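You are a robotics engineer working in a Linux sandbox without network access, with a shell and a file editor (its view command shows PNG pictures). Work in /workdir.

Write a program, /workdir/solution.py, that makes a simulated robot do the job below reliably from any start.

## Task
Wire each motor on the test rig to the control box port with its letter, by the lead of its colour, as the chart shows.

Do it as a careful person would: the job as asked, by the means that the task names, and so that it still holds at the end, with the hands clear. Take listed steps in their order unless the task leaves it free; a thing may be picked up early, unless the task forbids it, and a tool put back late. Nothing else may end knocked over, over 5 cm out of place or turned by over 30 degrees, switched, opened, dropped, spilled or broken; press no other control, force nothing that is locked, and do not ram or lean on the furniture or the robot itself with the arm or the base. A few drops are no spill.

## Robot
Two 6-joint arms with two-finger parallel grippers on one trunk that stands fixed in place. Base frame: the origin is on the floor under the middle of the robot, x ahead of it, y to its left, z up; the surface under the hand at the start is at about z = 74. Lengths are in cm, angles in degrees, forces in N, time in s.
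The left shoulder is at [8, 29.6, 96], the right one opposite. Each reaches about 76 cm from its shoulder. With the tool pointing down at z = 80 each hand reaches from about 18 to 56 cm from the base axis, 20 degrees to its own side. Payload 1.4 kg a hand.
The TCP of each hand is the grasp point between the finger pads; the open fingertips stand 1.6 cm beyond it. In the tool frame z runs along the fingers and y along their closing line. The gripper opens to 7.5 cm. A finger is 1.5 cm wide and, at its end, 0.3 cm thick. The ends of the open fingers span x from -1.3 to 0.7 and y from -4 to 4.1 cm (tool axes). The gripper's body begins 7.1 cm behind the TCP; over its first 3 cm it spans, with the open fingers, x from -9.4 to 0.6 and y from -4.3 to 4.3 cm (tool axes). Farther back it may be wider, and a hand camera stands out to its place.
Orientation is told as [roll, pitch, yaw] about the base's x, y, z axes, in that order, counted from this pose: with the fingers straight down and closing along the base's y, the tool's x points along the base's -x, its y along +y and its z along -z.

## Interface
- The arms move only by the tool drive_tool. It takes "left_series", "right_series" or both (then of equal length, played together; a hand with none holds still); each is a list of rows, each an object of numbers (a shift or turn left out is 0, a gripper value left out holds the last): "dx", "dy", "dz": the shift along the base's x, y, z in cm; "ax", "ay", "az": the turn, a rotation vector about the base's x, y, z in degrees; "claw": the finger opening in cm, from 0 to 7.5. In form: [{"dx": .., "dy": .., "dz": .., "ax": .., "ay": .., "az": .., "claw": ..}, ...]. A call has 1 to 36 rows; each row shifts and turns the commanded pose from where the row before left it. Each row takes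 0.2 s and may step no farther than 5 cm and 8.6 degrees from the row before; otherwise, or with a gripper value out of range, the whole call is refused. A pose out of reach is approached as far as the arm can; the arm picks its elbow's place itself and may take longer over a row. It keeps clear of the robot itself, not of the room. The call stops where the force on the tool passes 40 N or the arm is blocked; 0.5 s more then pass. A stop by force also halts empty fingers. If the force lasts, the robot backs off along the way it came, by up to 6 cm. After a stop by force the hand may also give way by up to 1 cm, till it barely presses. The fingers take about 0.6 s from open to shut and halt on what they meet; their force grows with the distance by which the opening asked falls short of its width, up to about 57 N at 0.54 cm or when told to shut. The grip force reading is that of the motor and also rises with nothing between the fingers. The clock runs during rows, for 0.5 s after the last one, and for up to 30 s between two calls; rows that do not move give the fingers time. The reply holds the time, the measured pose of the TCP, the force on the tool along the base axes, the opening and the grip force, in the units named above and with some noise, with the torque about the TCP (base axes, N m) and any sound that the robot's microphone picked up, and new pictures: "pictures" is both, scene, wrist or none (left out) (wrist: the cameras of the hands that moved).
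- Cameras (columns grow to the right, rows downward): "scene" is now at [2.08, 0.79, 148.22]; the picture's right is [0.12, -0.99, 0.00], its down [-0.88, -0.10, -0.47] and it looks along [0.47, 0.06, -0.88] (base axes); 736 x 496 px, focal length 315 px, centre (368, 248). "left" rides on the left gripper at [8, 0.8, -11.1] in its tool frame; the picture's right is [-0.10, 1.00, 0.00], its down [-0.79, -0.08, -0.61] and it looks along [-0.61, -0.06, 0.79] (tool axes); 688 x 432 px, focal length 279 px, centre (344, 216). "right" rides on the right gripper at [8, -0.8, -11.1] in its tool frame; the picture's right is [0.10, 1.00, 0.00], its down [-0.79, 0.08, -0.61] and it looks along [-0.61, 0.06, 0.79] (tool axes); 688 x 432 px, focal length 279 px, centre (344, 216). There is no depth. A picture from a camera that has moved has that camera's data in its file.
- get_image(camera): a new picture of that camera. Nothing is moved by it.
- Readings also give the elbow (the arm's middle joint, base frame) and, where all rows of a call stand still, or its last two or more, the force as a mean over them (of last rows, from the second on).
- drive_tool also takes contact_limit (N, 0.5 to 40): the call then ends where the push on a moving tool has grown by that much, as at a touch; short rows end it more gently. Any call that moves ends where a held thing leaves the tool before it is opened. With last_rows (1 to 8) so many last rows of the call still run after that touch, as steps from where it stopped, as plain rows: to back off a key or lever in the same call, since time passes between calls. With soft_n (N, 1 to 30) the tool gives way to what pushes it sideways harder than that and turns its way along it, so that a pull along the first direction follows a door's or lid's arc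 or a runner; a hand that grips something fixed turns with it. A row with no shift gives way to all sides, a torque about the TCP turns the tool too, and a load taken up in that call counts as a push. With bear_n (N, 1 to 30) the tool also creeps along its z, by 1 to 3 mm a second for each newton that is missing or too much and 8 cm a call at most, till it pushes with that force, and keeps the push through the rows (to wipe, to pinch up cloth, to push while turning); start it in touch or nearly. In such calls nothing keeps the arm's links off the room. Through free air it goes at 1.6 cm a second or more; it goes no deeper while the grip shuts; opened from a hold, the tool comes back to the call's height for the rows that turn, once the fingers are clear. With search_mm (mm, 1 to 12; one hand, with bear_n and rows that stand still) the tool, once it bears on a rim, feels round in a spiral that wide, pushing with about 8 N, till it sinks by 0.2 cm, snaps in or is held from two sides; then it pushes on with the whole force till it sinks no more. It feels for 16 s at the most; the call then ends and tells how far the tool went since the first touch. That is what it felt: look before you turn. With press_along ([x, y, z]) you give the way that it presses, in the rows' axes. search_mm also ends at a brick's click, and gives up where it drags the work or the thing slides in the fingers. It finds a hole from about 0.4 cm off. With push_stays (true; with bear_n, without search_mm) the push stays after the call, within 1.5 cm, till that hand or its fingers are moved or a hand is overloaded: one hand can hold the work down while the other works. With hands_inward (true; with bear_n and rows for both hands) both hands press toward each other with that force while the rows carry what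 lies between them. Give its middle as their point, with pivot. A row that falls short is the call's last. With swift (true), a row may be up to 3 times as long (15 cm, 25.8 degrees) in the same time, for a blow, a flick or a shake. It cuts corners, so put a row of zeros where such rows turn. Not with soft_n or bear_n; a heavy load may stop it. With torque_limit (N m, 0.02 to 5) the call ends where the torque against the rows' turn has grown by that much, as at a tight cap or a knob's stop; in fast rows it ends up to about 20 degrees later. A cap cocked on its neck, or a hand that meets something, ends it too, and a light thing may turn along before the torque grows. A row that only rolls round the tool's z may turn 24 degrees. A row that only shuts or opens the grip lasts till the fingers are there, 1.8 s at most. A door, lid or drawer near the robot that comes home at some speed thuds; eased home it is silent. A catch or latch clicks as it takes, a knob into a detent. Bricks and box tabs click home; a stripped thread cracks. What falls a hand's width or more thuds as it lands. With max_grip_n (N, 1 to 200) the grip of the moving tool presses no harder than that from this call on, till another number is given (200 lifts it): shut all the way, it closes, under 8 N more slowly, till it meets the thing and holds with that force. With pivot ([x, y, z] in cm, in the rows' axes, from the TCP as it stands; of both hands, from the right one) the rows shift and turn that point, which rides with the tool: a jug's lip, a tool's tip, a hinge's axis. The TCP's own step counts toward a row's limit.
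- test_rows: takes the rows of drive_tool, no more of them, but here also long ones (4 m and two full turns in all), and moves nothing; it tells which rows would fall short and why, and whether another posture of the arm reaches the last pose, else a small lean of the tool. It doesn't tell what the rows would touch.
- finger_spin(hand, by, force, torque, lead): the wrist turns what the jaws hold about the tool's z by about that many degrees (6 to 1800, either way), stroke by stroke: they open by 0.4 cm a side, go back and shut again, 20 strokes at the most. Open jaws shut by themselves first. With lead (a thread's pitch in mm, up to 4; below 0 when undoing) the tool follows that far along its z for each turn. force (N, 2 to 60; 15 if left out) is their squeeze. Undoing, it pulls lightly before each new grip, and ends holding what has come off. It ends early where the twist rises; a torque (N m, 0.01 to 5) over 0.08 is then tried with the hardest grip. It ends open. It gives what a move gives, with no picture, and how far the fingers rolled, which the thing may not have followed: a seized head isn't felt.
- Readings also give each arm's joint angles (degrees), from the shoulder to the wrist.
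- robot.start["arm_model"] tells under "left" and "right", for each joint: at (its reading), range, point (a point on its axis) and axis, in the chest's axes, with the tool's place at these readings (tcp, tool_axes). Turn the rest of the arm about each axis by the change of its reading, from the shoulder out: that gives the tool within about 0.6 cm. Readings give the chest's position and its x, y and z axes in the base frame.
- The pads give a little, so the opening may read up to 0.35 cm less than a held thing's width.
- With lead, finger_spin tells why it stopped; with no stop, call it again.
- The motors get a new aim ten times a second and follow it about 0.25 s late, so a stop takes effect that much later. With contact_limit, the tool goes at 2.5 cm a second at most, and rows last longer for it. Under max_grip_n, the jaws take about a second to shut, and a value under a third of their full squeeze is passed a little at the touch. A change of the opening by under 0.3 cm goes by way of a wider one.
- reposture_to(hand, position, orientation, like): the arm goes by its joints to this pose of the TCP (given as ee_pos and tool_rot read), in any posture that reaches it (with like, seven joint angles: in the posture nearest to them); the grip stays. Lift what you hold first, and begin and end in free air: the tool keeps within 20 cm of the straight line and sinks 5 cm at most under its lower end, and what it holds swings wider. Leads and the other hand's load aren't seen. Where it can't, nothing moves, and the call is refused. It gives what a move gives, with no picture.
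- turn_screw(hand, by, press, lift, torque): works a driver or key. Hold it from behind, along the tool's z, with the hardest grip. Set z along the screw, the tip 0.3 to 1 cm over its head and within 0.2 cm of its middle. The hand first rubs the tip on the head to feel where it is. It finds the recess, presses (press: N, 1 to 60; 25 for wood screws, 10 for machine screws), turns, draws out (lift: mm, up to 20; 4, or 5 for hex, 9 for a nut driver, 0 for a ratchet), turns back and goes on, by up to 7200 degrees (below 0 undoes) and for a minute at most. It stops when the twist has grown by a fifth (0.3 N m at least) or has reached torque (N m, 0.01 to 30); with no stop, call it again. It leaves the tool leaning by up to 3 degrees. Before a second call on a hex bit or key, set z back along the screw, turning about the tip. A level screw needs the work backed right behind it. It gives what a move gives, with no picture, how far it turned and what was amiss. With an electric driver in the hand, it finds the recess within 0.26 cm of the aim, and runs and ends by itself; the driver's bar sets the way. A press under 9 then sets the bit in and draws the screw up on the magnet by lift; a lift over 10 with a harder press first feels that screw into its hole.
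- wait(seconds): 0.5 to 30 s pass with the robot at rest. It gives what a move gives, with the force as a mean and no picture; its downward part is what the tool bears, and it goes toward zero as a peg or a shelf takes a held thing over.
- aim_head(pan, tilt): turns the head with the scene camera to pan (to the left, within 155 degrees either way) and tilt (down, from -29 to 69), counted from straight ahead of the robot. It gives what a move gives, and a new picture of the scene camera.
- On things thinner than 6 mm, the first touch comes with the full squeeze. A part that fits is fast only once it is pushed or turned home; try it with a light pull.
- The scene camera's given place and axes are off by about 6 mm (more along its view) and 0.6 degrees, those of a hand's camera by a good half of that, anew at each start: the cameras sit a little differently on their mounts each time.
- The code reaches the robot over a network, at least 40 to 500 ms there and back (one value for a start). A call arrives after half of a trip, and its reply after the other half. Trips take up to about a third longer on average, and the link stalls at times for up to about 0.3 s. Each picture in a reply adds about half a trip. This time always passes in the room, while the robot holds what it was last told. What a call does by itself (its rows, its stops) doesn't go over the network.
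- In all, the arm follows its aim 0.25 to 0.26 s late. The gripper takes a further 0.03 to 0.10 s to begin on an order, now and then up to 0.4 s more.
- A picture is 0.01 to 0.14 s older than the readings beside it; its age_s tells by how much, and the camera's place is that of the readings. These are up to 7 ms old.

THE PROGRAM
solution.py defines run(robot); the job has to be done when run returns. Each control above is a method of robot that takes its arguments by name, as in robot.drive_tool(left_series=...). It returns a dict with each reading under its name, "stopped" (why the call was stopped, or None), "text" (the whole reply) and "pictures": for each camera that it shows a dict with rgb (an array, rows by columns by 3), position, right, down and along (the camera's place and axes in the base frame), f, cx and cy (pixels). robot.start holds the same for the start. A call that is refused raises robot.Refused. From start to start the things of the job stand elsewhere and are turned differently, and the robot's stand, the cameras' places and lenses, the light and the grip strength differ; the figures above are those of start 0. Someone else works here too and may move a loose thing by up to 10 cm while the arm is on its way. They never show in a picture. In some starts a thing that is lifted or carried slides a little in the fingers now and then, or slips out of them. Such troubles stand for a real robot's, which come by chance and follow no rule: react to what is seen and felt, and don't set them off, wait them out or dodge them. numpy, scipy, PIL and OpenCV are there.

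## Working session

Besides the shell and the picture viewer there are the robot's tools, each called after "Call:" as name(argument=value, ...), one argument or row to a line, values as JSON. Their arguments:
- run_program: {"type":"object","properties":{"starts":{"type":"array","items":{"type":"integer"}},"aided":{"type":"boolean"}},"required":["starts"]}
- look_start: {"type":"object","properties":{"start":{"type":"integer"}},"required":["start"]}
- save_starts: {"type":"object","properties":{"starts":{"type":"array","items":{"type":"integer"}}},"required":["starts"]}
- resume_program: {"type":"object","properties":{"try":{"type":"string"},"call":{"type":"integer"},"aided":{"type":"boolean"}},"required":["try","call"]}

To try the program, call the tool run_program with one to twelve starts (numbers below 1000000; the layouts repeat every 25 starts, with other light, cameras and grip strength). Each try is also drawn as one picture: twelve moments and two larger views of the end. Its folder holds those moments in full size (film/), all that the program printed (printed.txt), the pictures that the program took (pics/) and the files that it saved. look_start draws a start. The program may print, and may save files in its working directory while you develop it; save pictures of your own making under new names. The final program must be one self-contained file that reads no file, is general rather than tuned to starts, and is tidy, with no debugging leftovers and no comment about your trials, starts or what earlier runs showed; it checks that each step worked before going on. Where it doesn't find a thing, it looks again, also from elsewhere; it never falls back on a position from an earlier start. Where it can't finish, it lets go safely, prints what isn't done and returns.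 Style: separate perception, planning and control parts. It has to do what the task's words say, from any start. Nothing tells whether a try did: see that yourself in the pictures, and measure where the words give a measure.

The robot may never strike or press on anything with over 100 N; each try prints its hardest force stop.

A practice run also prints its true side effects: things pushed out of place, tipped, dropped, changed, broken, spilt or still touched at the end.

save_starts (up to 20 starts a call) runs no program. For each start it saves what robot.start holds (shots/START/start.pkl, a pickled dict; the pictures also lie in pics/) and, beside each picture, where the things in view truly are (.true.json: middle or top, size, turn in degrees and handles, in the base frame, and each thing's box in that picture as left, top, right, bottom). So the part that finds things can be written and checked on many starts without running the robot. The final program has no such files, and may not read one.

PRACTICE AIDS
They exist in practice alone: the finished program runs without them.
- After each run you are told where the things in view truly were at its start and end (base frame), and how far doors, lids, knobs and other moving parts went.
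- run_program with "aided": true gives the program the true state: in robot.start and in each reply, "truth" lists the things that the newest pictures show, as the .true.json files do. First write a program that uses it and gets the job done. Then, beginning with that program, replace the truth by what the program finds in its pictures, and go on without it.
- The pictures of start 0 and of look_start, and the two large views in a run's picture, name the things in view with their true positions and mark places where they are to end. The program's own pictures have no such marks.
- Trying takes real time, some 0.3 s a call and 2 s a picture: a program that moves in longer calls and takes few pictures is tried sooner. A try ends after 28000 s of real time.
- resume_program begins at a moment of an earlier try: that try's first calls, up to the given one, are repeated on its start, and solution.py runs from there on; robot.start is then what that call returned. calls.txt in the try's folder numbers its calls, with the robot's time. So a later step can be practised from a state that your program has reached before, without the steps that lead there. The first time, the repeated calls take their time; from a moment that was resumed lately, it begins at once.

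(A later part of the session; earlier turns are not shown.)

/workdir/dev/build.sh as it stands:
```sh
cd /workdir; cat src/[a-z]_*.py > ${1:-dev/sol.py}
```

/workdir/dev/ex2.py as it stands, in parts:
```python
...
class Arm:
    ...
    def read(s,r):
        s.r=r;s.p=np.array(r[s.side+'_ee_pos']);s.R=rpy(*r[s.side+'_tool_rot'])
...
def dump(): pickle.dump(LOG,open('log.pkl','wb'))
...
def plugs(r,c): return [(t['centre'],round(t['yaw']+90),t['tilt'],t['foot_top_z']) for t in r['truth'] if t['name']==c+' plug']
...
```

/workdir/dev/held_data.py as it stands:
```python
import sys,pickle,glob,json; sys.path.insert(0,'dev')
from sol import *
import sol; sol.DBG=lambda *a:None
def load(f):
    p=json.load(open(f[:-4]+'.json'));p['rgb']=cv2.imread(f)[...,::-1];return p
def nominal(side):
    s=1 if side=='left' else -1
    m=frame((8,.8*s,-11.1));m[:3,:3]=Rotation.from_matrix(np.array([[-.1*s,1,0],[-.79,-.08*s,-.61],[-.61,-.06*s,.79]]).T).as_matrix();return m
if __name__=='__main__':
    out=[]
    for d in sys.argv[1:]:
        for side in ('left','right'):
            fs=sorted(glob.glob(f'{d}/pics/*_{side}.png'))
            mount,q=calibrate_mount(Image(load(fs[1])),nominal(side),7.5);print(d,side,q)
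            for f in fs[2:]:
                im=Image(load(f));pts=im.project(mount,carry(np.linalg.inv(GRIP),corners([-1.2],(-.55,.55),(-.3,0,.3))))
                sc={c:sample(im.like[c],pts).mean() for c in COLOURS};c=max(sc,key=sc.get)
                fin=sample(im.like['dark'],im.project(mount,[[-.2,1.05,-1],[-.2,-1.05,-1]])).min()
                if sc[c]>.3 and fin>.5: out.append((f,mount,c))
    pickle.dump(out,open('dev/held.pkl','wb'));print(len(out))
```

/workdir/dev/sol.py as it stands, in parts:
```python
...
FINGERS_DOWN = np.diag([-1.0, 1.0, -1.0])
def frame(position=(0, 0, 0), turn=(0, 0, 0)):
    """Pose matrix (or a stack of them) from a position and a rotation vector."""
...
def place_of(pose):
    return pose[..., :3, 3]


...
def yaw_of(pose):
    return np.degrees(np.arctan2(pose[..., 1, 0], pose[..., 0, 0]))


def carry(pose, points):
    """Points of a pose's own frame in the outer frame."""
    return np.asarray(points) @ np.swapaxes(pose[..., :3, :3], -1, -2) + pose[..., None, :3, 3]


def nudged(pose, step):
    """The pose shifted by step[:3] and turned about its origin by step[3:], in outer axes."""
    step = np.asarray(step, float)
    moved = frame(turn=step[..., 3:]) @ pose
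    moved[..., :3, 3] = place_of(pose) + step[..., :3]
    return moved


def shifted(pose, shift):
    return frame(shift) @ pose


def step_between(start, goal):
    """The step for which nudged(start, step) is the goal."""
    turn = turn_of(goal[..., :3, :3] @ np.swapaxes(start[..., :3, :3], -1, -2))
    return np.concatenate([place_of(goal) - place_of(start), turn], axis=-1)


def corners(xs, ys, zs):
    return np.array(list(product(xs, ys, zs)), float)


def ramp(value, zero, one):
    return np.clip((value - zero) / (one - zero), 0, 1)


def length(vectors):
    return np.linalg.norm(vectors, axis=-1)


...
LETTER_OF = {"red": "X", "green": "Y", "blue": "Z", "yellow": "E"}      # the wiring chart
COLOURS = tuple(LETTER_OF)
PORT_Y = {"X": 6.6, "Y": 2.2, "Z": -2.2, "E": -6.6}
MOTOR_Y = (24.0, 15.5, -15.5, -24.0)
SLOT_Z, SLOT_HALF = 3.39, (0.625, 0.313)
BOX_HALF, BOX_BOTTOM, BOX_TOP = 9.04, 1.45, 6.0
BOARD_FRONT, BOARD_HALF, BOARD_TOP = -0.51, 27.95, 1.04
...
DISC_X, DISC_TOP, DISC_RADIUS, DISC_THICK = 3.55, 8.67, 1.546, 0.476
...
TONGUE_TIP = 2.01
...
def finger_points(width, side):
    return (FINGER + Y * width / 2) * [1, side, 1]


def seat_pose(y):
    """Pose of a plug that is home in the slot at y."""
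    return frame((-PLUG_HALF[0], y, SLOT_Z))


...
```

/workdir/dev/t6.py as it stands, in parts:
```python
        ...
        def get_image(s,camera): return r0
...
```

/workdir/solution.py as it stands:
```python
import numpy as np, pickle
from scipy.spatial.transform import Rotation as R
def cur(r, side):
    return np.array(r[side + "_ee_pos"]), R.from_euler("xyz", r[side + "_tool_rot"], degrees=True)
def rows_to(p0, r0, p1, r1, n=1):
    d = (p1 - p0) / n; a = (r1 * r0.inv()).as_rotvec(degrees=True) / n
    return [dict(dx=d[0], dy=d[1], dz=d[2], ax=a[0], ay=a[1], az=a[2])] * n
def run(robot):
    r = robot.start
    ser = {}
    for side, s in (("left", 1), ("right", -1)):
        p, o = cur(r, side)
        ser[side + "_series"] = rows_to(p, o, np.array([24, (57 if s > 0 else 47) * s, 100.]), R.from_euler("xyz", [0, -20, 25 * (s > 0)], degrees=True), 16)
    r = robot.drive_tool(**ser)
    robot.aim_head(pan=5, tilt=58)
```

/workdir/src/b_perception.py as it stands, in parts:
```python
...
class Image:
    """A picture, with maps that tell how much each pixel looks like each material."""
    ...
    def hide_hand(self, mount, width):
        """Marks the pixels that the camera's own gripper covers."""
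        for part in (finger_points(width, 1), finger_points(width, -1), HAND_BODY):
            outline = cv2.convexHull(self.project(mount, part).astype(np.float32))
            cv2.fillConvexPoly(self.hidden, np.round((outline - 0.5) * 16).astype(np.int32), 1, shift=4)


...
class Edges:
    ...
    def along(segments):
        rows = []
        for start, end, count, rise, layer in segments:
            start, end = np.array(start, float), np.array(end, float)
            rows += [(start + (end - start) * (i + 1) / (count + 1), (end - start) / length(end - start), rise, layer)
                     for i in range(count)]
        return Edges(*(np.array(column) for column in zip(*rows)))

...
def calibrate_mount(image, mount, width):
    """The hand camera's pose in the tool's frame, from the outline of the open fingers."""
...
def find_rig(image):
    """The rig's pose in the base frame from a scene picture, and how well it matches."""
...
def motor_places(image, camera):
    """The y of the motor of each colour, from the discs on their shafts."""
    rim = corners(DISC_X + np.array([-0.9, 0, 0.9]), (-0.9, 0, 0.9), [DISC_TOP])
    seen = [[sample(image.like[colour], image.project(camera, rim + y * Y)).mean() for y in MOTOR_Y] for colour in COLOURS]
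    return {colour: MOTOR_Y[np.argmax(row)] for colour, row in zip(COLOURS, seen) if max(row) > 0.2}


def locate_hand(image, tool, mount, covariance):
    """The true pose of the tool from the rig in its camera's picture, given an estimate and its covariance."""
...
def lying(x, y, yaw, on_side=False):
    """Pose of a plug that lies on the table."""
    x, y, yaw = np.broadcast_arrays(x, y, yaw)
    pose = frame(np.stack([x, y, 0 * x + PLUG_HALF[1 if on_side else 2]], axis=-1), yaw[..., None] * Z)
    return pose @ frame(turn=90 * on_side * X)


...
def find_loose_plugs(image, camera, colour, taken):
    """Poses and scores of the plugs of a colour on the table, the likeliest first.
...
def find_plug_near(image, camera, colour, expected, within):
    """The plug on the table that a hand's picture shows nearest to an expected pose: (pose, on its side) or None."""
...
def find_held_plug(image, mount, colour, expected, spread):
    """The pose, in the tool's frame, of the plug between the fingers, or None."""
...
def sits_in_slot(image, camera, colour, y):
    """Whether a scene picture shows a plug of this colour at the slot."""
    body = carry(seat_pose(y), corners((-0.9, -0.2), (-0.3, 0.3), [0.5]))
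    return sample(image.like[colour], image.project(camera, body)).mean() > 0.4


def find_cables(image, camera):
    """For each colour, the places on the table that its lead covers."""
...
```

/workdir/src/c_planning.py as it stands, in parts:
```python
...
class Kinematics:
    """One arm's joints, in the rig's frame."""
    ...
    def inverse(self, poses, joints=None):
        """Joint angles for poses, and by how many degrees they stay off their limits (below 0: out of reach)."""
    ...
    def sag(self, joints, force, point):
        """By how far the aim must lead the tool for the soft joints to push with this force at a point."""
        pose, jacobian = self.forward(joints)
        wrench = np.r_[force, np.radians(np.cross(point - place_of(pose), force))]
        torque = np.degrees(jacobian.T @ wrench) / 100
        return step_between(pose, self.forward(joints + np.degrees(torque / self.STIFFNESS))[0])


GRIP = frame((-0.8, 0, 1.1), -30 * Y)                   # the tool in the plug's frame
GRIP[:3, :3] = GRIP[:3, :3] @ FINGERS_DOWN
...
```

```bash
cd /workdir && python3 - <<'EOF'
p='src/c_planning.py';s=open(p).read()
head=s[:s.index('GRIP = frame((-0.8')]
new='''def make_grip(tilt, heading=0):
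    """The tool in the plug's frame: fingertips beside the body's middle, leaning toward the tongue by `tilt`."""
    grip = frame((0.1 - 1.7 * np.sin(np.radians(tilt + 2)), 0, 1.1), -tilt * Y)
    grip[:3, :3] = grip[:3, :3] @ FINGERS_DOWN
    return frame(turn=heading * Z) @ grip


GRIP = make_grip(30)        # the only one with which the hand clears the rig at a slot
GRIPS = {"usual": GRIP, "steep": make_grip(8), "leaning back": make_grip(-15),
         "reversed": make_grip(25, 180), "steep and reversed": make_grip(0, 180)}
HOVER = np.array([-1.2, 0, 3.0])        # of the tool over its grasp, in level axes that turn with it
HAND_POINTS = np.vstack([corners((-9.4, -4.5, 0.7), (-5, 0, 5), (-6.5, -11)), corners((5, 10.5), (-3.5, 3.5), (-8.5, -14)),
                         finger_points(3.4, 1), finger_points(3.4, -1)])
LONGEST_SPAN, EASY_SPAN, SEATED_SPAN, LEAST_GAP = 23.0, 17.0, 27.0, 4.5     # between a lead's plugs
SPOTS = lying(*np.array([*product((-7, -10, -13), np.arange(-27, 48, 1.5), (0, -25, 25)),
                         *product([-12], np.arange(-24, 44, 1.5), (-80, 80))], float).T)
WAITING_Y, LANE_WIDTH = max(MOTOR_Y) + 3, 10.0


def heading_of(tools):
    """The yaw of the way that the hand's camera faces."""
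    return yaw_of(tools @ frame(turn=90 * Z)) - 90


def hover_over(grasp):
    return shifted(grasp, carry(frame(turn=np.multiply.outer(heading_of(grasp), Z)), [HOVER])[..., 0, :])


def clear_of_rig(tools):
    points = carry(tools, HAND_POINTS)
    x, y, z = np.moveaxis(points, -1, 0)
    height = np.select([x > 9, x > 1.3, x > -0.2, x > -0.8], [22, DISC_TOP + 0.6, BOX_TOP + 0.3, BOARD_TOP + 0.2], -1)
    return ~((abs(y) < BOARD_HALF + 1) & (z < height)).any(-1)


@dataclass
class Lead:
    colour: str
    slots: tuple        # the y of its left and right slot
    seated: list        # whether a plug is home in each
    loose: list         # poses of its plugs on the table, from left to right
    cable: np.ndarray   # places that it covers

    @property
    def done(self):
        return all(self.seated)

    @property
    def found(self):
        return len(self.loose) + sum(self.seated) == 2

    @property
    def y(self):
        return np.mean([plug[1, 3] for plug in self.loose] or self.slots)


@dataclass
class Move:
    colour: str
    side: str           # the arm
    plug: np.ndarray    # where the plug lies
    grip: np.ndarray    # the tool in the plug's frame, once it is held
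    skew: float         # by how far the fingers turn the plug as they shut
    spot: np.ndarray    # where the plug is to be laid; with a slot, only if it doesn't go in
    slot: object        # 0 or 1 where the plug is to go into the lead's left or right slot, else None


class Planner:
    """Chooses the next move of a plug.

    A lead that lies under another would hook it on its way, and a cable that is drawn past loose plugs
    sweeps them along. So the leads for the right half of the rig first go and wait beyond its left end.
    Then each lead in turn is walked to its slots, over nothing but leads that are already in."""

    def __init__(self, arms):
        self.arms = arms
        self.spot_costs = {}
        self.failures = []
        self.way_is_clear = False

    def reach_cost(self, way, plugs, margin):
        """What it costs to have a plug in these poses with an arm and a grip; infinite where it can't be."""
        side, grip = way
        tools = plugs @ GRIPS[grip]
        cost = np.full(len(plugs), np.inf)
        worth = clear_of_rig(tools) & (np.cos(np.radians(heading_of(tools))) > -0.65) \\
            & (self.arms[side].gap_to_body(hover_over(tools)) > 0.5 + margin / 20)
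        if worth.any():
            room = self.arms[side].room_at(tools[worth])
            cost[worth] = np.where(room > margin, 0.3 * ramp(room, margin + 15, margin), np.inf)
        return cost

    def spot_cost(self, way):
        if way not in self.spot_costs:
            self.spot_costs[way] = self.reach_cost(way, SPOTS, margin=15)
        return self.spot_costs[way]

    def pick_cost(self, way, colour, plug):
        """The cost of taking a plug where it lies, and the best skew of the grip."""
        skews = np.array([0, -12, 12, -25, 25])
        cost = self.reach_cost(way, nudged(plug, np.outer(skews, np.r_[0, 0, 0, Z])), margin=3) + (skews / 30) ** 2
        for move in self.failures:
            if move.colour == colour and length(place_of(move.plug) - place_of(plug)) < 2.5:
                same = move.side == way[0] and move.grip is GRIPS[way[1]]
                cost = cost + 0.3 + same * (0.4 + 0.5 * (skews == move.skew))
        return cost.min() + 0.4 * (way[1] != "usual"), skews[cost.argmin()]

    @staticmethod
    def clutter(lead, leads):
        """For each spot, the cost of what lies near it or between it and the lead."""
        cost = 0.15 * abs(yaw_of(SPOTS)) / 25 + 0.01 * abs(SPOTS[:, 0, 3] + 9)
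        footprint = carry(SPOTS, np.outer((-2.2, -0.8, 0.6, 1.8), X))[..., None, :2]
        for other in leads:
            if other is lead:
                continue
            if len(other.cable):
                cost = cost + 1.5 * ramp(length(footprint - other.cable[::3]).min((1, 2)), 2.6, 0.8)
            for plug in other.loose:
                gap = length(footprint - carry(plug, np.outer((-1.2, 0.2, 1.6), X))[:, :2]).min((1, 2))
                beyond = (SPOTS[:, 1, 3] - plug[1, 3]) * np.sign(other.y - lead.y)
                cost = cost + np.where(gap < 2.6, np.inf, 0.6 * ramp(gap, 4.5, 2.6)) + 0.6 * ramp(beyond, -4, 0)
        return cost

    @staticmethod
    def strains(nodes):
        """For each end, the cost of its arriving at each of its nodes with the other end at each of that one's."""
        apart = place_of(nodes[0])[:, None, :2] - place_of(nodes[1])[None, :, :2]
        span, longest = length(apart), np.full(apart.shape[:2], LONGEST_SPAN)
        longest[-1, :] = longest[:, -1] = LONGEST_SPAN + 1
        cramp = 6 * (apart[..., 1] < LEAST_GAP - 1) + 0.4 * ramp(apart[..., 1], LEAST_GAP + 1.5, LEAST_GAP - 1) \\
            + np.where(span < LEAST_GAP, np.inf, 0)
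        beside_loose = cramp + np.where(span > longest, 4 + 0.5 * (span - longest), 0.4 * ramp(span, EASY_SPAN, LONGEST_SPAN))
        beside_seated = cramp + np.where(span > SEATED_SPAN, np.inf, 0)
        left, right = beside_loose.copy(), beside_loose.T.copy()
        left[:, -1], right[:, -1] = beside_seated[:, -1], beside_seated[-1, :]
        return left, right

    def plan(self, lead, leads, lane=None):
        """The first of the cheapest series of moves that seats a lead, or takes it to the left of a lane's edge.

        Each end goes from where it lies (node 0) over spots, and at last to its slot (the last node)."""
        ends = [None if seated else lead.loose[0] for seated in lead.seated] if any(lead.seated) else lead.loose
        clutter = self.clutter(lead, leads)
        nodes, take, put, skews = [], [{}, {}], [{}, {}], {}
        for end, (plug, y) in enumerate(zip(ends, lead.slots)):
            seat = seat_pose(y)[None]
            nodes.append(seat if plug is None else np.concatenate([plug[None], SPOTS, seat]))
            for way in product(self.arms, GRIPS) if plug is not None else ():
                first, skews[end, way] = self.pick_cost(way, lead.colour, plug)
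                usual = way[1] == "usual"
                if usual or np.isfinite(first):
                    home = self.arms[way[0]].seating_cost(y) if usual and lane is None else np.inf
                    take[end][way] = np.r_[first, self.spot_cost(way) + (0 if usual else np.inf), np.inf]
                    put[end][way] = 1 + np.r_[np.inf, self.spot_cost(way) + clutter, home]

        arrival = self.strains(nodes)
        to_go = np.full(arrival[0].shape, np.inf)
        if lane is None:
            to_go[-1, -1] = 0
        else:
            past = [past_lane(poses, lane) for poses in nodes]
            to_go = np.add.outer(*(np.where(room >= 0, 0.02 * room, np.inf) for room in past))
        best = (np.inf,)
        for _ in range(6):
            for end, table in enumerate((to_go, to_go.T)):
                for way in take[end]:
                    onward = table + arrival[end] + put[end][way][:, None]
                    np.minimum(table, take[end][way][:, None] + onward.min(0), out=table)
                    if take[end][way][0] + onward[:, 0].min() < best[0]:
                        best = (take[end][way][0] + onward[:, 0].min(), end, way, onward[:, 0].argmin())
        DBG('plan', lead.colour, lane, round(best[0], 2))  # DBG
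        if np.isinf(best[0]):
            return None
        _, end, way, node = best
        slot = end if node == len(nodes[end]) - 1 else None
        if slot is not None:
            away = length(place_of(nodes[end]) - place_of(nodes[end][-1]))
            node = (put[end][way] + arrival[end][:, 0] + 0.1 * away)[:-1].argmin()
        return Move(lead.colour, way[0], ends[end], GRIPS[way[1]], skews[end, way], nodes[end][node], slot)

    def agenda(self, leads):
        """The leads that are still to be moved, the most urgent first, each with its lane if it has to wait."""
        left = sorted((lead for lead in leads if not lead.done and sum(lead.slots) > 0), key=lambda lead: -lead.y)
        right = sorted((lead for lead in leads if not lead.done and sum(lead.slots) < 0), key=lambda lead: lead.y)
        lanes = [(lead, WAITING_Y + LANE_WIDTH * i) for i, lead in enumerate(right)]
        in_the_way = [(lead, lane) for lead, lane in reversed(lanes) if not any(lead.seated)
                      and not (lead.found and (past_lane(np.array(lead.loose), lane) > -1.5).all())]
        self.way_is_clear |= not in_the_way or any(any(lead.seated) for lead in leads)
        started_first = sorted(left + right, key=lambda lead: not any(lead.seated))
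        return ([] if self.way_is_clear else in_the_way) + [(lead, None) for lead in started_first]

    def next_move(self, leads):
        """The next move, or None where no lead that is still to be wired has one."""
        def setbacks(item):
            return sum(move.colour == item[0].colour for move in self.failures) // 4

        for lead, lane in sorted(self.agenda(leads), key=setbacks):
            move = self.plan(lead, leads, lane) if lead.found else None
            if move is not None:
                return move
        return None


def past_lane(plugs, lane):
    """How far plugs lie to the left of a lane's edge, which slants as a seated cable does."""
    return plugs[:, 1, 3] - lane - 0.5 * np.clip(plugs[:, 0, 3] + 7, -6, 0)


'''
open(p,'w').write(head+new)
EOF
cat > src/d_control.py <<'EOF'
# ======================================================================================
# Control
# ======================================================================================

FAST, CARRY, GENTLE = 4.5, 2.0, 0.7         # cm a row
CARRY_HEIGHT, CARRY_X = 5.3, -6.5           # of a plug's middle on its way
HELD_WIDTH, SIDE_WIDTH = (1.3, 1.66), (0.9, 1.25)
BODY_X = 15.6                               # the front of the robot's own base plate, in the base frame
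SIGHT_SLOPE = 0.4                           # the hand's camera sees a held plug's tongue from this steeply above


class Setback(Exception):
    """A move did not go as it should; the hand is to let go and the table be looked at anew."""


def line(start, goal, speed):
    """The poses, one for each row, that lead straight from a start to a goal."""
    step = step_between(start, goal)
    count = max(1, int(np.ceil(max(length(step[:3]) / speed, length(step[3:]) / min(8, 4 * speed)))))
    return list(nudged(start, np.outer(np.arange(1, count + 1) / count, step)))


class Arm:
    """Moves one hand by its true pose in the rig's frame, which its camera keeps track of.

    The readings are off by a misplacement of the rig and by joint offsets. A Kalman filter learns both."""

    LOCAL_ERROR = np.diag([0.15, 0.15, 0.15, 0.3, 0.5, 0.3]) ** 2

    def __init__(self, robot, side):
        self.robot, self.side, self.sign = robot, side, 1 if side == "left" else -1
        self.base = np.eye(4)       # the base frame in the rig's
        self.kinematics = self.mount = None
        self.offsets = np.zeros(12)
        self.covariance = np.diag([1.2, 1.2, 1.2, 0.1, 0.1, 1.5, 1.0, 0.8, 0.8, 2.5, 2.0, 3.0]) ** 2
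        self.residual, self.residual_place = np.zeros(6), np.zeros(3)
        self.located = False        # whether the last look showed the rig
        self.seating_costs = {}
        self.reply = robot.start

    def set_rig(self, rig):
        start = self.robot.start
        chest = frame(start["chest position"])
        chest[:3, :3] = np.array(start["chest axes"]).T
        self.base = np.linalg.inv(rig)
        self.kinematics = Kinematics(start["arm_model"][self.side], self.base @ chest)

    # ------------------------------------------------------------------------ where the hand is

    @property
    def reading(self):
        pose = frame(self.reply[self.side + "_ee_pos"])
        pose[:3, :3] = Rotation.from_euler("xyz", self.reply[self.side + "_tool_rot"], degrees=True).as_matrix() @ FINGERS_DOWN
        return self.base @ pose

    @property
    def joints(self):
        return np.array(self.reply[self.side + "_joint angles"])[self.kinematics.used]

    @property
    def width(self):
        return self.reply[self.side + "_gripper_width"]

    @property
    def pose(self):
        return nudged(self.reading, self.error_at(self.joints))

    @property
    def camera(self):
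        return self.pose @ self.mount

    def sensitivity(self, joints):
        """How the pose's error depends on the filter's offsets."""
        pose, jacobian = self.kinematics.forward(joints)
        of_rig = np.eye(6)
        of_rig[:3, 3:] = np.radians(np.cross(np.eye(3), place_of(pose))).T
        return np.hstack([of_rig, jacobian]), place_of(pose)

    def error_at(self, joints):
        sensitivity, place = self.sensitivity(joints)
        return sensitivity @ self.offsets + self.residual * np.exp(-(length(place - self.residual_place) / 12) ** 2)

    def reading_for(self, pose):
        reading = nudged(pose, -self.error_at(self.joints))
        return nudged(pose, -self.error_at(self.kinematics.inverse(reading, self.joints)[0]))

    def look(self):
        """Finds the hand's pose from the rig in a picture of its camera, and gives that picture."""
        picture = (self.reply.get("pictures") or {}).get(self.side)
        image = Image(picture or self.robot.get_image(camera=self.side)["pictures"][self.side])
        if self.mount is None:
            mount, share = calibrate_mount(image, np.linalg.inv(self.reading) @ self.base @ image.given_pose, self.width)
            if share < 0.6:
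                raise Setback("the fingers' outline is not clear")
            self.mount = mount
        image.hide_hand(self.mount, self.width + 0.12)
        sensitivity, place = self.sensitivity(self.joints)
        spread = sensitivity @ self.covariance @ sensitivity.T + self.LOCAL_ERROR
        pose, fit = locate_hand(image, self.pose, self.mount, spread)
        self.located = fit.matched >= max(30, 0.55 * fit.visible)
        DBG('look', self.side, place_of(pose), step_between(self.pose, pose), fit.matched, fit.visible, 'call', CALLS[0])  # DBG
        if self.located:
            error = step_between(self.reading, pose)
            noise = 2 * np.linalg.inv(fit.information + 0.1 * np.linalg.inv(spread))
            gain = self.covariance @ sensitivity.T @ np.linalg.inv(spread + noise)
            self.offsets = self.offsets + gain @ (error - sensitivity @ self.offsets)
            self.covariance = self.covariance - gain @ sensitivity @ self.covariance + 1e-3 * np.eye(12)
            self.residual, self.residual_place = error - sensitivity @ self.offsets, place
        REC(self.side, self.pose, self.mount, self.width)  # DBG
        return image

    # ------------------------------------------------------------------------ what it can reach

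    def rough_readings(self, poses):
        return np.linalg.inv(frame(self.offsets[:3], self.offsets[3:6])) @ poses

    def room_at(self, poses):
        """By how many degrees the joints stay off their limits at these true poses."""
        joints, room = self.kinematics.inverse(self.rough_readings(poses))
        low, high = self.kinematics.limits
        return np.minimum(room, np.minimum(joints - self.offsets[6:] - low, high - joints + self.offsets[6:]).min(-1))

    def gap_to_body(self, poses):
        return carry(np.linalg.inv(self.base) @ self.rough_readings(poses), HAND_POINTS)[..., 0].min(-1) - BODY_X

    def can_reach(self, pose):
        return self.room_at(pose) > 0 and self.gap_to_body(pose) > 0 and clear_of_rig(pose)

    def seating_cost(self, y):
        if y not in self.seating_costs:
            room = self.room_at(seat_pose(y) @ GRIP)
            self.seating_costs[y] = 1.5 * ramp(room, 25, 2) if room > 2 else np.inf
        return self.seating_costs[y]

    # ------------------------------------------------------------------------ moving

    def drive(self, path, claw=None, picture=False):
        """Shifts the arm's aim by the steps between the poses of a path. Tells whether all of them ran."""
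        steps = step_between(np.array(path[:-1]), np.array(path[1:])).reshape(-1, 2, 3) @ self.base[:3, :3]
        rows = [dict(zip(("dx", "dy", "dz", "ax", "ay", "az"), map(float, step.ravel()))) for step in steps]
        if claw is not None:
            rows[0]["claw"] = float(claw)
        while rows:
            batch, rows = rows[:36], rows[36:]
            pictures = "wrist" if picture and not rows else "none"
            self.reply = self.robot.drive_tool(**{self.side + "_series": batch}, pictures=pictures)
            if self.reply["stopped"]:
                DBG('stopped', self.reply["stopped"][:100], 'call', CALLS[0])  # DBG
                return False
        return True

    def follow(self, legs, claw=None, picture=False, rest=0):
        """Moves along straight legs, each a reading and a speed. Tells whether the hand got there."""
        path = [self.reading]
        for reading, speed in legs:
            path += line(path[-1], reading, speed)
        ran = self.drive(path + path[-1:] * rest, claw, picture)
        lag = step_between(self.reading, path[-1])
        if length(lag[:3]) >= 1.0 or length(lag[3:]) >= 5: DBG('lag', lag, [l[:150] for l in self.reply['text'].split('\n') if 'reach' in l], 'call', CALLS[0])  # DBG
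        return ran and length(lag[:3]) < 2.5 and length(lag[3:]) < 9

    def go(self, *legs, **options):
        """Moves along straight legs, each a true pose and a speed."""
        if not self.follow([(self.reading_for(pose), speed) for pose, speed in legs], **options):
            raise Setback(f"the {self.side} arm fell short")

    def settle(self, goal, tolerance, tries):
        """Works the hand toward a pose against the joints' friction. Gives the shift that is left."""
        for _ in range(tries):
            error = step_between(self.pose, goal)
            if (abs(error[:3]) < tolerance).all():
                break
            if not self.follow([(nudged(self.reading, 0.8 * error), GENTLE)], rest=1):
                raise Setback(f"the {self.side} arm is held up")
        return step_between(self.pose, goal)[:3]

    def set_claw(self, width, picture=False):
        self.drive([self.reading] * 2, claw=width, picture=picture)

    def park(self):
        """Takes the hand up and aside, out of the scene camera's view of the table."""
        aside = frame((24, 57, 100), 25 * Z) if self.side == "left" else frame((24, -47, 100))
        goal = self.base @ aside @ frame(turn=160 * Y)
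        for forward in (0, 2, 4):
            legs, reading = [], self.reading
            if reading[2, 3] < 12 and self.kinematics:
                ahead = forward - 2 * ramp(self.pose[0, 3], -7, -4)
                legs = [(shifted(reading, (ahead, 0, 2.5)), 1.2), (shifted(reading, (ahead, 0, 8)), FAST)]
            if self.follow(legs + [(goal, FAST)]):
                return True
        return False


class Hand:
    """What one arm does with a plug."""

    def __init__(self, arm):
        self.arm = arm
        self.colour = self.held = None      # of the plug in the fingers; its pose in the tool's frame

    def calibrate(self):
        """Lets the camera find the open fingers and the rig."""
        arm = self.arm
        middle = -arm.base[1, 3]
        for x, y, z in ((-13, 8, 13), (-12, 13, 11), (-14, 4, 15)):
            y = arm.sign * max(y, -arm.sign * middle - 3)
            try:
                arm.go((frame((x, y, z)) @ GRIP, FAST), claw=7.5, picture=True, rest=1)
                arm.look()
            except Setback:
                continue
            if arm.located:
                break
        arm.park()

    def take(self, move, opening):
        """Grasps the move's plug and tells whether it lay on its side."""
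        arm, plug = self.arm, move.plug

        def grasp_of(plug):
            return lying(plug[0, 3], plug[1, 3], yaw_of(plug) + move.skew) @ move.grip

        hover = hover_over(grasp_of(plug))
        arm.go((shifted(hover, 5 * Z), FAST), (hover, CARRY), claw=opening, picture=True, rest=1)
        for _ in range(3):
            found = find_plug_near(arm.look(), arm.camera, move.colour, plug, within=3.0)
            if found is None:
                raise Setback(f"the {move.colour} plug is not where it was")
            change = step_between(grasp_of(plug), grasp_of(found[0]))
            plug, on_side = found
            DBG('plug', place_of(plug), round(yaw_of(plug)), on_side, change)  # DBG
            if not arm.can_reach(grasp_of(plug)):
                raise Setback(f"the {move.colour} plug can't be reached this way")
            if length(change[:3]) < 1.5 and abs(change[5]) < 15:
                break
            arm.go((hover_over(grasp_of(plug)), CARRY), picture=True, rest=1)

        grasp = grasp_of(plug)
        arm.go((shifted(grasp, 1.6 * Z), 1.2), (grasp, GENTLE), rest=1)
        left = arm.settle(grasp, np.array([0.2, 0.25, 0.2]), tries=2)
        DBG('down', left)  # DBG
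        if left[2] < -0.7:
            raise Setback("the fingers rest on something")
        arm.set_claw(0, picture=move.slot is not None)
        DBG('width', arm.width)  # DBG
        self.colour = move.colour
        self.held = np.linalg.inv(move.grip)
        self.held[[0, 2], 3] = (np.linalg.inv(arm.pose) @ grasp @ self.held)[[0, 2], 3]
        if SIDE_WIDTH[0] < arm.width < SIDE_WIDTH[1]:
            return True
        self.check_grip()
        if move.slot is not None:
            self.see_held(arm.look(), (0.25, 0.05, 0.07, 0.7, 1, 1))
        return False

    def check_grip(self):
        if not HELD_WIDTH[0] < self.arm.width < HELD_WIDTH[1]:
            raise Setback(f"the fingers don't hold the {self.colour} plug")

    def see_held(self, image, spread):
        held = find_held_plug(image, self.arm.mount, self.colour, self.held, spread)
        if held is None:
            raise Setback(f"the {self.colour} plug is not seen in the fingers")
        self.held = held

    def tool_for(self, plug):
        return plug @ np.linalg.inv(self.held)

    @property
    def plug(self):
        return self.arm.pose @ self.held

    @property
    def tip(self):
        return carry(self.plug, [TONGUE_TIP * X])[0]

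    def way_to(self, goal):
        """Legs that lift the plug and carry it over other leads to above a goal."""
        legs = []
        for plug in (self.plug, goal):
            above = plug.copy()
            above[2, 3] = CARRY_HEIGHT
            if abs(plug[1, 3]) < BOARD_HALF + 3:
                above[0, 3] = min(plug[0, 3], CARRY_X)
            legs.append((self.tool_for(above), CARRY if legs else 1.2))
        return legs

    def lay_down(self, spot):
        arm = self.arm
        arm.go(*self.way_to(spot), (self.tool_for(shifted(spot, 1.2 * Z)), 1.2), (self.tool_for(spot), GENTLE), rest=1)
        arm.settle(self.tool_for(spot), np.array([1.5, 1.5, 0.3]), tries=1)
        self.let_go()

    def roll_flat(self, direction):
        """Tips a plug that lies on its side over onto a broad face."""
        arm, plug = self.arm, self.plug
        for roll in (50 * direction, -50 * direction):
            tipped = shifted(plug, 0.55 * Z) @ frame(turn=roll * X)
            if arm.can_reach(self.tool_for(tipped)):
                arm.go((self.tool_for(shifted(plug, 1.3 * Z)), GENTLE), (self.tool_for(shifted(tipped, 0.9 * Z)), CARRY),
                       (self.tool_for(tipped), GENTLE), rest=1)
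                return self.let_go(3.2)
        raise Setback("the plug can't be tipped over here")

    def let_go(self, opening=2.7):
        self.arm.set_claw(opening)
        self.colour = self.held = None

    def give_up(self, spot):
        """Lays down what the fingers may hold aloft, and opens them."""
        if self.held is not None and self.arm.width > 0.2 and self.plug[2, 3] > 1.8:
            try:
                self.lay_down(spot)
            except Setback:
                pass
        if self.arm.width < 2.2:
            self.let_go()

    # ------------------------------------------------------------------------ plugging in

    def plug_in(self, y):
        """Seats the held plug in the slot at y and lets go of it.

        The camera tells the way to the tongue better than its distance, so it comes in along the line of sight."""
        arm = self.arm

        def before(gap, offset=(0, 0)):
            return frame((-TONGUE_TIP - gap, y + offset[0], SLOT_Z + SIGHT_SLOPE * gap + offset[1]))

        arm.go(*self.way_to(before(3)), (self.tool_for(before(1.4)), 1.2), picture=True, rest=1)
        for offset in ((0, 0), (0, -0.1), (0, 0.12), (0.12, 0), (-0.12, 0)):
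            self.sight((0.15, 0.05, 0.15, 0.7, 2.5, 1))
            arm.go((self.tool_for(before(0.6, offset)), GENTLE), picture=True, rest=1)
            self.sight((0.08, 0.03, 0.1, 0.5, 1.5, 0.7))
            left = arm.settle(self.tool_for(before(0.3, offset)), np.array([0.15, 0.06, 0.06]), tries=4)
            DBG('aligned', left, 'held', step_between(np.eye(4), GRIP @ self.held))  # DBG
            arm.go((self.tool_for(before(-0.25, offset)), 0.2), rest=1)
            if self.push(y):
                return self.let_go()
            arm.go((self.tool_for(before(2.2)), GENTLE))
            if self.tip[0] > 0.55:
                return self.let_go()
            arm.go((self.tool_for(before(1.4)), GENTLE), picture=True, rest=1)
        raise Setback(f"the {self.colour} plug does not go in")

    def sight(self, spread):
        """Measures hand and plug anew before a slot."""
        self.check_grip()
        self.see_held(self.arm.look(), spread)
        slip = step_between(np.eye(4), GRIP @ self.held)
        if not self.arm.located:
            raise Setback("the rig is not seen")
        if slip[0] < -0.65 or length(slip[:3]) > 0.9 or abs(slip[4]) > 20:
            raise Setback(f"the {self.colour} plug has slid in the fingers")

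    def push(self, y):
        """Pushes the plug ahead and eases off again, harder each time it has sunk in. Tells whether it clicked."""
        arm = self.arm
        first = self.tip[0]
        DBG('touch', self.tip - (0, y, SLOT_Z))  # DBG
        for force, least in ((7, 0.2), (15, 0.35), (21, 0.45), (26, 0)):
            start, joints = arm.reading, arm.joints
            lever = place_of(arm.kinematics.forward(joints)[0]) + self.tip - place_of(arm.pose)
            ahead = line(start, nudged(shifted(start, 0.3 * X), arm.kinematics.sag(joints, force * X, lever)), 1.0)
            ran = arm.drive([start] + ahead + ahead[-1:] + ahead[::-2] + [start] * 2)
            depth, *astray = self.tip - (0, y, SLOT_Z)
            DBG('push', force, self.tip - (0, y, SLOT_Z), arm.reply.get("heard"), arm.reply[arm.side + "_force"])  # DBG
            if any(sound in str(arm.reply.get("heard")) for sound in ("snap", "click")):
                return True
            if not ran or length(astray) > 0.4 or depth < least and depth - first < 0.7 * least:
                break
        return False


class Job:
    """Looks, plans and acts until all leads are in."""

    MOST_MOVES = 45

    def __init__(self, robot):
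        self.robot = robot
        self.arms = {side: Arm(robot, side) for side in ("left", "right")}
        self.hands = {side: Hand(arm) for side, arm in self.arms.items()}
        self.rig = self.planner = None
        self.leads = []
        self.rolls = 0

    def prepare(self):
        for arm in self.arms.values():
            arm.park()
        for pan, tilt in ((8, 58), (15, 52), (-10, 52), (0, 45)):
            image = Image(self.robot.aim_head(pan=pan, tilt=tilt)["pictures"]["scene"])
            self.rig, match = find_rig(image)
            motors = motor_places(image, np.linalg.inv(self.rig) @ image.given_pose)
            if match > 0.55 and len(set(motors.values())) == len(COLOURS):
                break
        else:
            raise Setback("the rig is not found")
        DBG('rig', place_of(self.rig), match)  # DBG
        for colour, letter in LETTER_OF.items():
            slots = tuple(sorted((motors[colour], PORT_Y[letter]), reverse=True))
            self.leads.append(Lead(colour, slots, [False, False], [], np.zeros((0, 2))))
        for side, arm in self.arms.items():
            arm.set_rig(self.rig)
            self.hands[side].calibrate()
        self.planner = Planner({side: arm for side, arm in self.arms.items() if arm.mount is not None})

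    def survey(self):
        """Finds all plugs and cables in a new scene picture."""
        image = Image(self.robot.get_image(camera="scene")["pictures"]["scene"])
        camera = np.linalg.inv(self.rig) @ image.given_pose
        REC('scene', camera)  # DBG
        cables = find_cables(image, camera)
        for lead in self.leads:
            lead.seated = [seated and sits_in_slot(image, camera, lead.colour, y) for seated, y in zip(lead.seated, lead.slots)]
            found = find_loose_plugs(image, camera, lead.colour, [y for y, seated in zip(lead.slots, lead.seated) if seated])
            lead.loose = sorted([pose for pose, score in found if score > 1.0][:2 - sum(lead.seated)], key=lambda pose: -pose[1, 3])
            lead.cable = cables[lead.colour]
        DBG('survey', *[f"{l.colour[0]}{''.join('01'[int(s)] for s in l.seated)}" + ''.join(f"({p[0, 3]:.0f},{p[1, 3]:.0f},{yaw_of(p):.0f})" for p in l.loose) for l in self.leads], 'call', CALLS[0])  # DBG

    def opening_for(self, plug):
        """How wide the fingers may open beside the other plugs."""
        others = [carry(np.linalg.inv(plug) @ other, corners((-1.2, 0, 1.2), (-0.8, 0.8), [0]))
                  for lead in self.leads for other in lead.loose if other is not plug]
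        points = np.vstack(others + [9 * Y])
        return float(np.clip(2 * abs(points[abs(points[:, 0]) < 2.0, 1]).min() - 1.4, 2.4, 3.2))

    def carry_out(self, move):
        hand = self.hands[move.side]
        DBG('MOVE', move.colour, move.side, [k for k, v in GRIPS.items() if v is move.grip][0], place_of(move.plug)[:2], round(yaw_of(move.plug)), move.skew, '->', place_of(move.spot)[:2], round(yaw_of(move.spot)), 'slot', move.slot)  # DBG
        try:
            if hand.take(move, self.opening_for(move.plug)):
                self.rolls += 1
                hand.roll_flat((-1) ** self.rolls)
            elif move.slot is None:
                hand.lay_down(move.spot)
            else:
                lead = next(lead for lead in self.leads if lead.colour == move.colour)
                hand.plug_in(lead.slots[move.slot])
                lead.seated[move.slot] = True
        except Setback as setback:
            print(f"Trying anew: {setback}.")
            DBG('SETBACK', setback, 'call', CALLS[0])  # DBG
            self.planner.failures.append(move)
            hand.give_up(move.spot)
        if not hand.arm.park():
            raise Setback(f"the {move.side} arm is stuck")

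    def work(self):
        self.prepare()
        for _ in range(self.MOST_MOVES):
            self.survey()
            if all(lead.done for lead in self.leads):
                return
            if len(self.planner.failures) > 9: break  # DBG
            move = self.planner.next_move(self.leads)
            if move is None:
                raise Setback("no plug is found within reach")
            self.carry_out(move)
        raise Setback("too many moves")


def run(robot):
    robot = Counted(robot)  # DBG
    job = Job(robot)
    try:
        job.work()
        print("All four motors are wired.")
    except Setback as setback:
        unwired = [lead.colour for lead in job.leads if not lead.done] or COLOURS
        print(f"Not done, as {setback}. Still to be plugged in: {', '.join(unwired)}.")
EOF
cat > src/e_debug.py <<'EOF'


np.set_printoptions(suppress=True, linewidth=200, precision=2)
CALLS = [0]
def DBG(*a):
    with open('log.txt', 'a') as f: print(*a, file=f)
def REC(*a):
    import pickle
    with open('rec.pkl', 'ab') as f: pickle.dump((CALLS[0],) + a, f)
class Counted:
    def __init__(self, robot): self._robot = robot
    def __getattr__(self, name):
        value = getattr(self._robot, name)
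        if name in ('start', 'Refused'): return value
        def call(**k):
            CALLS[0] += 1
            return value(**k)
        return call
EOF
cat dev/t6.py
```

```text
import sys,pickle,glob,time; sys.path.insert(0,'dev')
import sol
from sol import *
sol.DBG=lambda *a:None
for d in sorted(glob.glob('runs/009_*')):
    LOG=pickle.load(open(d+'/log.pkl','rb'));st=pickle.load(open('shots/%s/start.pkl'%d.split('start')[1],'rb'))
    r0=[l[2] for l in LOG if l[0]=='scene'][0]
    class Rb:
        start=st
        def get_image(s,camera): return r0
    job=Job(Rb());im=Image(r0['pictures']['scene']);job.rig,m=find_rig(im);motors=motor_places(im,np.linalg.inv(job.rig)@im.given_pose)
    for colour,letter in LETTER_OF.items(): job.leads.append(Lead(colour,tuple(sorted((motors[colour],PORT_Y[letter]),reverse=True)),[False,False],[],None))
    for a in job.arms.values(): a.set_rig(job.rig)
    t=time.time();P=Planner(job.arms);print(d,place_of(job.rig),'init',round(time.time()-t,2));job.survey()
    print({s:[round(float(a.room_at(seat_pose(y)@GRIP))) for y in(24,15.5,6.6,2.2,-2.2,-6.6,-15.5,-24)] for s,a in job.arms.items()})
    t=time.time();n=0;txt=''
    while n<30:
        m=P.next_move(job.leads)
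        if m is None: break
        n+=1;l=[l for l in job.leads if l.colour==m.colour][0];l.loose=[p for p in l.loose if p is not m.plug];l.cable=np.zeros((0,2))
        if m.slot is None: l.loose.append(m.goal)
        else: l.seated[m.slot]=True
        txt+=f"{m.colour[0]}{m.side[0].upper()}{m.plug[1,3]:.0f}>"+(f"({m.goal[0,3]:.0f},{m.goal[1,3]:.0f},{yaw_of(m.goal):.0f}) " if m.slot is None else f"[{m.goal[1,3]:.0f}] ")
    print('  ',n,round((time.time()-t)/n,2),txt)
```

```bash
cd /workdir && sh dev/build.sh && cat > dev/t6.py <<'EOF'
from held_data import *
import time
def cable(a,b):
    pa,pb=carry(a,[-2.2*X])[0],carry(b,[-2.2*X])[0];t=np.linspace(0,1,120)[:,None]
    for k in np.arange(3,30,.5):
        c=(1-t)**3*pa+3*t*(1-t)**2*(pa-k*a[:3,0])+3*t*t*(1-t)*(pb-k*b[:3,0])+t**3*pb
        if length(np.diff(c,axis=0)).sum()>34: break
    return c[:,:2]
for d in sys.argv[1:]:
    st=pickle.load(open('shots/%s/start.pkl'%d.split('start')[1],'rb'))
    fs=sorted(glob.glob(d+'/pics/*scene.png'));pic=load(fs[1])
    class Rb:
        start=st
        def get_image(s,camera): return {'pictures':{'scene':pic}}
    sol.REC=lambda *a:None
    job=Job(Rb());im=Image(pic);job.rig,m=find_rig(im);motors=motor_places(im,np.linalg.inv(job.rig)@im.given_pose)
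    for colour,letter in LETTER_OF.items(): job.leads.append(Lead(colour,tuple(sorted((motors[colour],PORT_Y[letter]),reverse=True)),[False,False],[],None))
    for a in job.arms.values(): a.set_rig(job.rig)
    P=Planner(job.arms);job.survey()
    t=time.time();n=0;txt=''
    while n<40:
        m=P.next_move(job.leads)
        if m is None: break
        n+=1;l=[l for l in job.leads if l.colour==m.colour][0];l.loose=[p for p in l.loose if p is not m.plug]
        if m.slot is None: l.loose.append(m.spot);l.loose.sort(key=lambda p:-p[1,3])
        else: l.seated[m.slot]=True
        l.cable=cable(*(l.loose+[seat_pose(y) for y,s in zip(l.slots,l.seated) if s]))
        g=[k for k,v in GRIPS.items() if v is m.grip][0]
        txt+=f"{m.colour[0]}{m.side[0].upper()}{'' if g=='usual' else g}{m.plug[1,3]:.0f}>"+(f"({m.spot[0,3]:.0f},{m.spot[1,3]:.0f}{'' if abs(yaw_of(m.spot))<1 else ',%.0f'%yaw_of(m.spot)}) " if m.slot is None else f"[{l.slots[m.slot]:.0f}] ")
    print(d,place_of(job.rig).round(),n,all(l.done for l in job.leads),round((time.time()-t)/n,2),txt)
EOF
python3 dev/t6.py runs/013_start{3,4,8,10} runs/010_start{0,1}
```

```text
runs/013_start3 [54.  8. 73.] 26 True 0.16 bL30>(-7,40) bL24>(-13,34) yL6>(-10,18) yL0>(-7,12) yL18>(-7,30) yL12>(-13,24) gL-7>(-7,9) gL-13>[2] gL9>[24] rL-13>(-13,-2) rL-19>(-7,-8) rL-2>[16] rL-8>[7] yL24>(-7,12) yL30>(-7,18) yL12>(-7,-4) yL18>(-13,2) yR-4>[-16] yL2>[-7] bL34>(-7,18) bL40>(-13,24,25) bL18>(-13,2) bL24>(-7,10) bL2>(-7,-10) bL10>[-2] bR-10>[-24] 
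runs/013_start4 [53. -2. 73.] 27 True 0.15 bL14>(-7,16) bL20>(-7,39) bL16>(-13,34) yL9>(-10,20) yL3>(-10,14) yL20>(-7,30) yL14>(-13,24) gL-1>(-10,9) gL-7>[2] gL9>[24] rR-14>(-13,-2) rR-20>(-7,-8) rL-2>[16] rL-8>[7] yL24>(-7,12) yL30>(-7,18) yL12>(-7,-4) yL18>(-13,2) yR-4>[-16] yR2>[-7] bL34>(-7,18) bL39>(-13,24,25) bL18>(-13,2) bL24>(-7,10) bR2>(-7,-10) bL10>[-2] bR-10>[-24] 
runs/013_start8 [53.  3. 74.] 24 True 0.16 bL24>(-7,40) bL19>(-13,34) yL11>(-10,28) yL6>(-13,24) gL4>(-10,9) gL-2>[2] gL9>[24] rL-14>(-10,-2) rR-20>(-7,-8) rL-2>[16] rL-8>[7] yL24>(-7,12) yL28>(-7,18) yL12>(-7,-4) yL18>(-13,2) yR-4>[-16] yL2>[-7] bL34>(-7,18) bL40>(-13,24,25) bL18>(-13,2) bL24>(-7,10) bL2>(-7,-10) bL10>[-2] bR-10>[-24] 
runs/013_start10 [ 48. -13.  74.] 27 True 0.13 bL27>(-7,42) bL21>(-10,36) yL10>(-10,21) yL4>(-10,15) yL21>(-7,32) yL15>(-10,26) gR-8>(-10,9) gR-13>[2] gL9>[24] rR-23>(-7,-8) rR-29>(-7,-12) rR-8>(-7,10) rR-12>[7] rL10>[16] yL26>(-7,12) yL32>(-7,18) yR12>(-7,-4) yL18>(-10,0) yR-4>[-16] yR0>[-7] bL36>(-10,26,25) bL42>(-7,32) bL26>(-7,9) bL32>(-7,14) bR9>(-7,-9) bR14>[-2] bR-9>[-24] 
runs/010_start0 [53.  9. 74.] 24 True 0.13 bL30>(-7,40) bL24>(-13,34) yL13>(-10,28) yL7>(-13,24) gL-1>(-10,9) gL-7>[2] gL9>[24] rL-14>(-10,-2) rL-20>(-7,-8) rL-2>[16] rL-8>[7] yL24>(-7,12) yL28>(-7,18) yL12>(-7,-4) yL18>(-13,2) yR-4>[-16] yL2>[-7] bL34>(-7,18) bL40>(-13,24,25) bL18>(-13,2) bL24>(-7,10) bL2>(-7,-10) bL10>[-2] bR-10>[-24] 
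runs/010_start1 [48.  4. 73.] 26 True 0.13 bL26>(-7,42) bL20>(-10,36) yL6>(-10,20) yL-0>(-7,14) yL20>(-7,32) yL14>(-10,26) gL-5>(-10,9) gL-11>[2] gL9>[24] rR-17>(-7,-2) rR-23>(-7,-8) rL-2>[16] rL-8>[7] yL26>(-7,12) yL32>(-7,18) yL12>(-7,-4) yL18>(-10,0) yR-4>[-16] yL0>[-7] bL36>(-10,26,25) bL42>(-7,32) bL26>(-7,9) bL32>(-7,14) bL9>(-7,-9) bL14>[-2] bR-9>[-24] 
```

```bash
cd /workdir && sh dev/build.sh solution.py && cat > dev/lg.py <<'EOF'
import sys,re
"""compact log: one line per move"""
for d in sys.argv[1:]:
    print('==',d);out=''
    for l in open(d+'/log.txt'):
        l=re.sub(r'\s+',' ',l).replace('[ ','[').replace(' ]',']').strip();k=l.split()[0]
        if k=='survey': s=l[7:]
        elif k=='MOVE':
            m=re.match(r'MOVE (\w)\w+ (\w)\w+ ([a-z ]+) \[(\S+) (\S+)\] (\S+) (\S+) -> \[(\S+) (\S+)\] (\S+) slot (\S+)',l).groups()
            out+=f"\n#{s.split()[-1]} {m[0]}{m[1].upper()}{'' if m[2]=='usual' else ' '+m[2]} ({float(m[3]):.0f},{float(m[4]):.0f},{m[5]}){'' if m[6]=='0' else ' sk'+m[6]}>"+(f"({float(m[7]):.0f},{float(m[8]):.0f},{m[9]})" if m[10]=='None' else f"slot{m[10]}")
        elif k=='down':
            if max(abs(float(x)) for x in re.findall(r'-?\d+\.\d*',l))>.3: out+=' '+l
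        elif k=='width':
            if not 1.4<float(l.split()[1])<1.6: out+=' '+l
        elif k=='plug':
            if 'True' in l: out+=' onside'
        elif k=='aligned': v=re.findall(r'-?\d+\.\d*',l);out+=f" | al{','.join(v[:3])} h{v[3]},{v[5]},{float(v[7]):.0f}"
        elif k=='touch': out+=' T'+','.join(re.findall(r'-?\d+\.\d*',l))
        elif k=='push': out+=f" P{l.split()[1]}:"+','.join(re.findall(r'-?\d+\.\d*',l)[:3])+(' SNAP' if 'snap' in l else '')
        elif k=='stopped': out+=' STOP('+l[8:].split(':')[-1][:28]+')'
        elif k in('look','held','plan','rig'): pass
        else: out+=' '+l[:150]
        if k=='SETBACK': out+='\n     before: '+s
    print(out,'\n end:',s)
EOF
```

```text
(no output)
```

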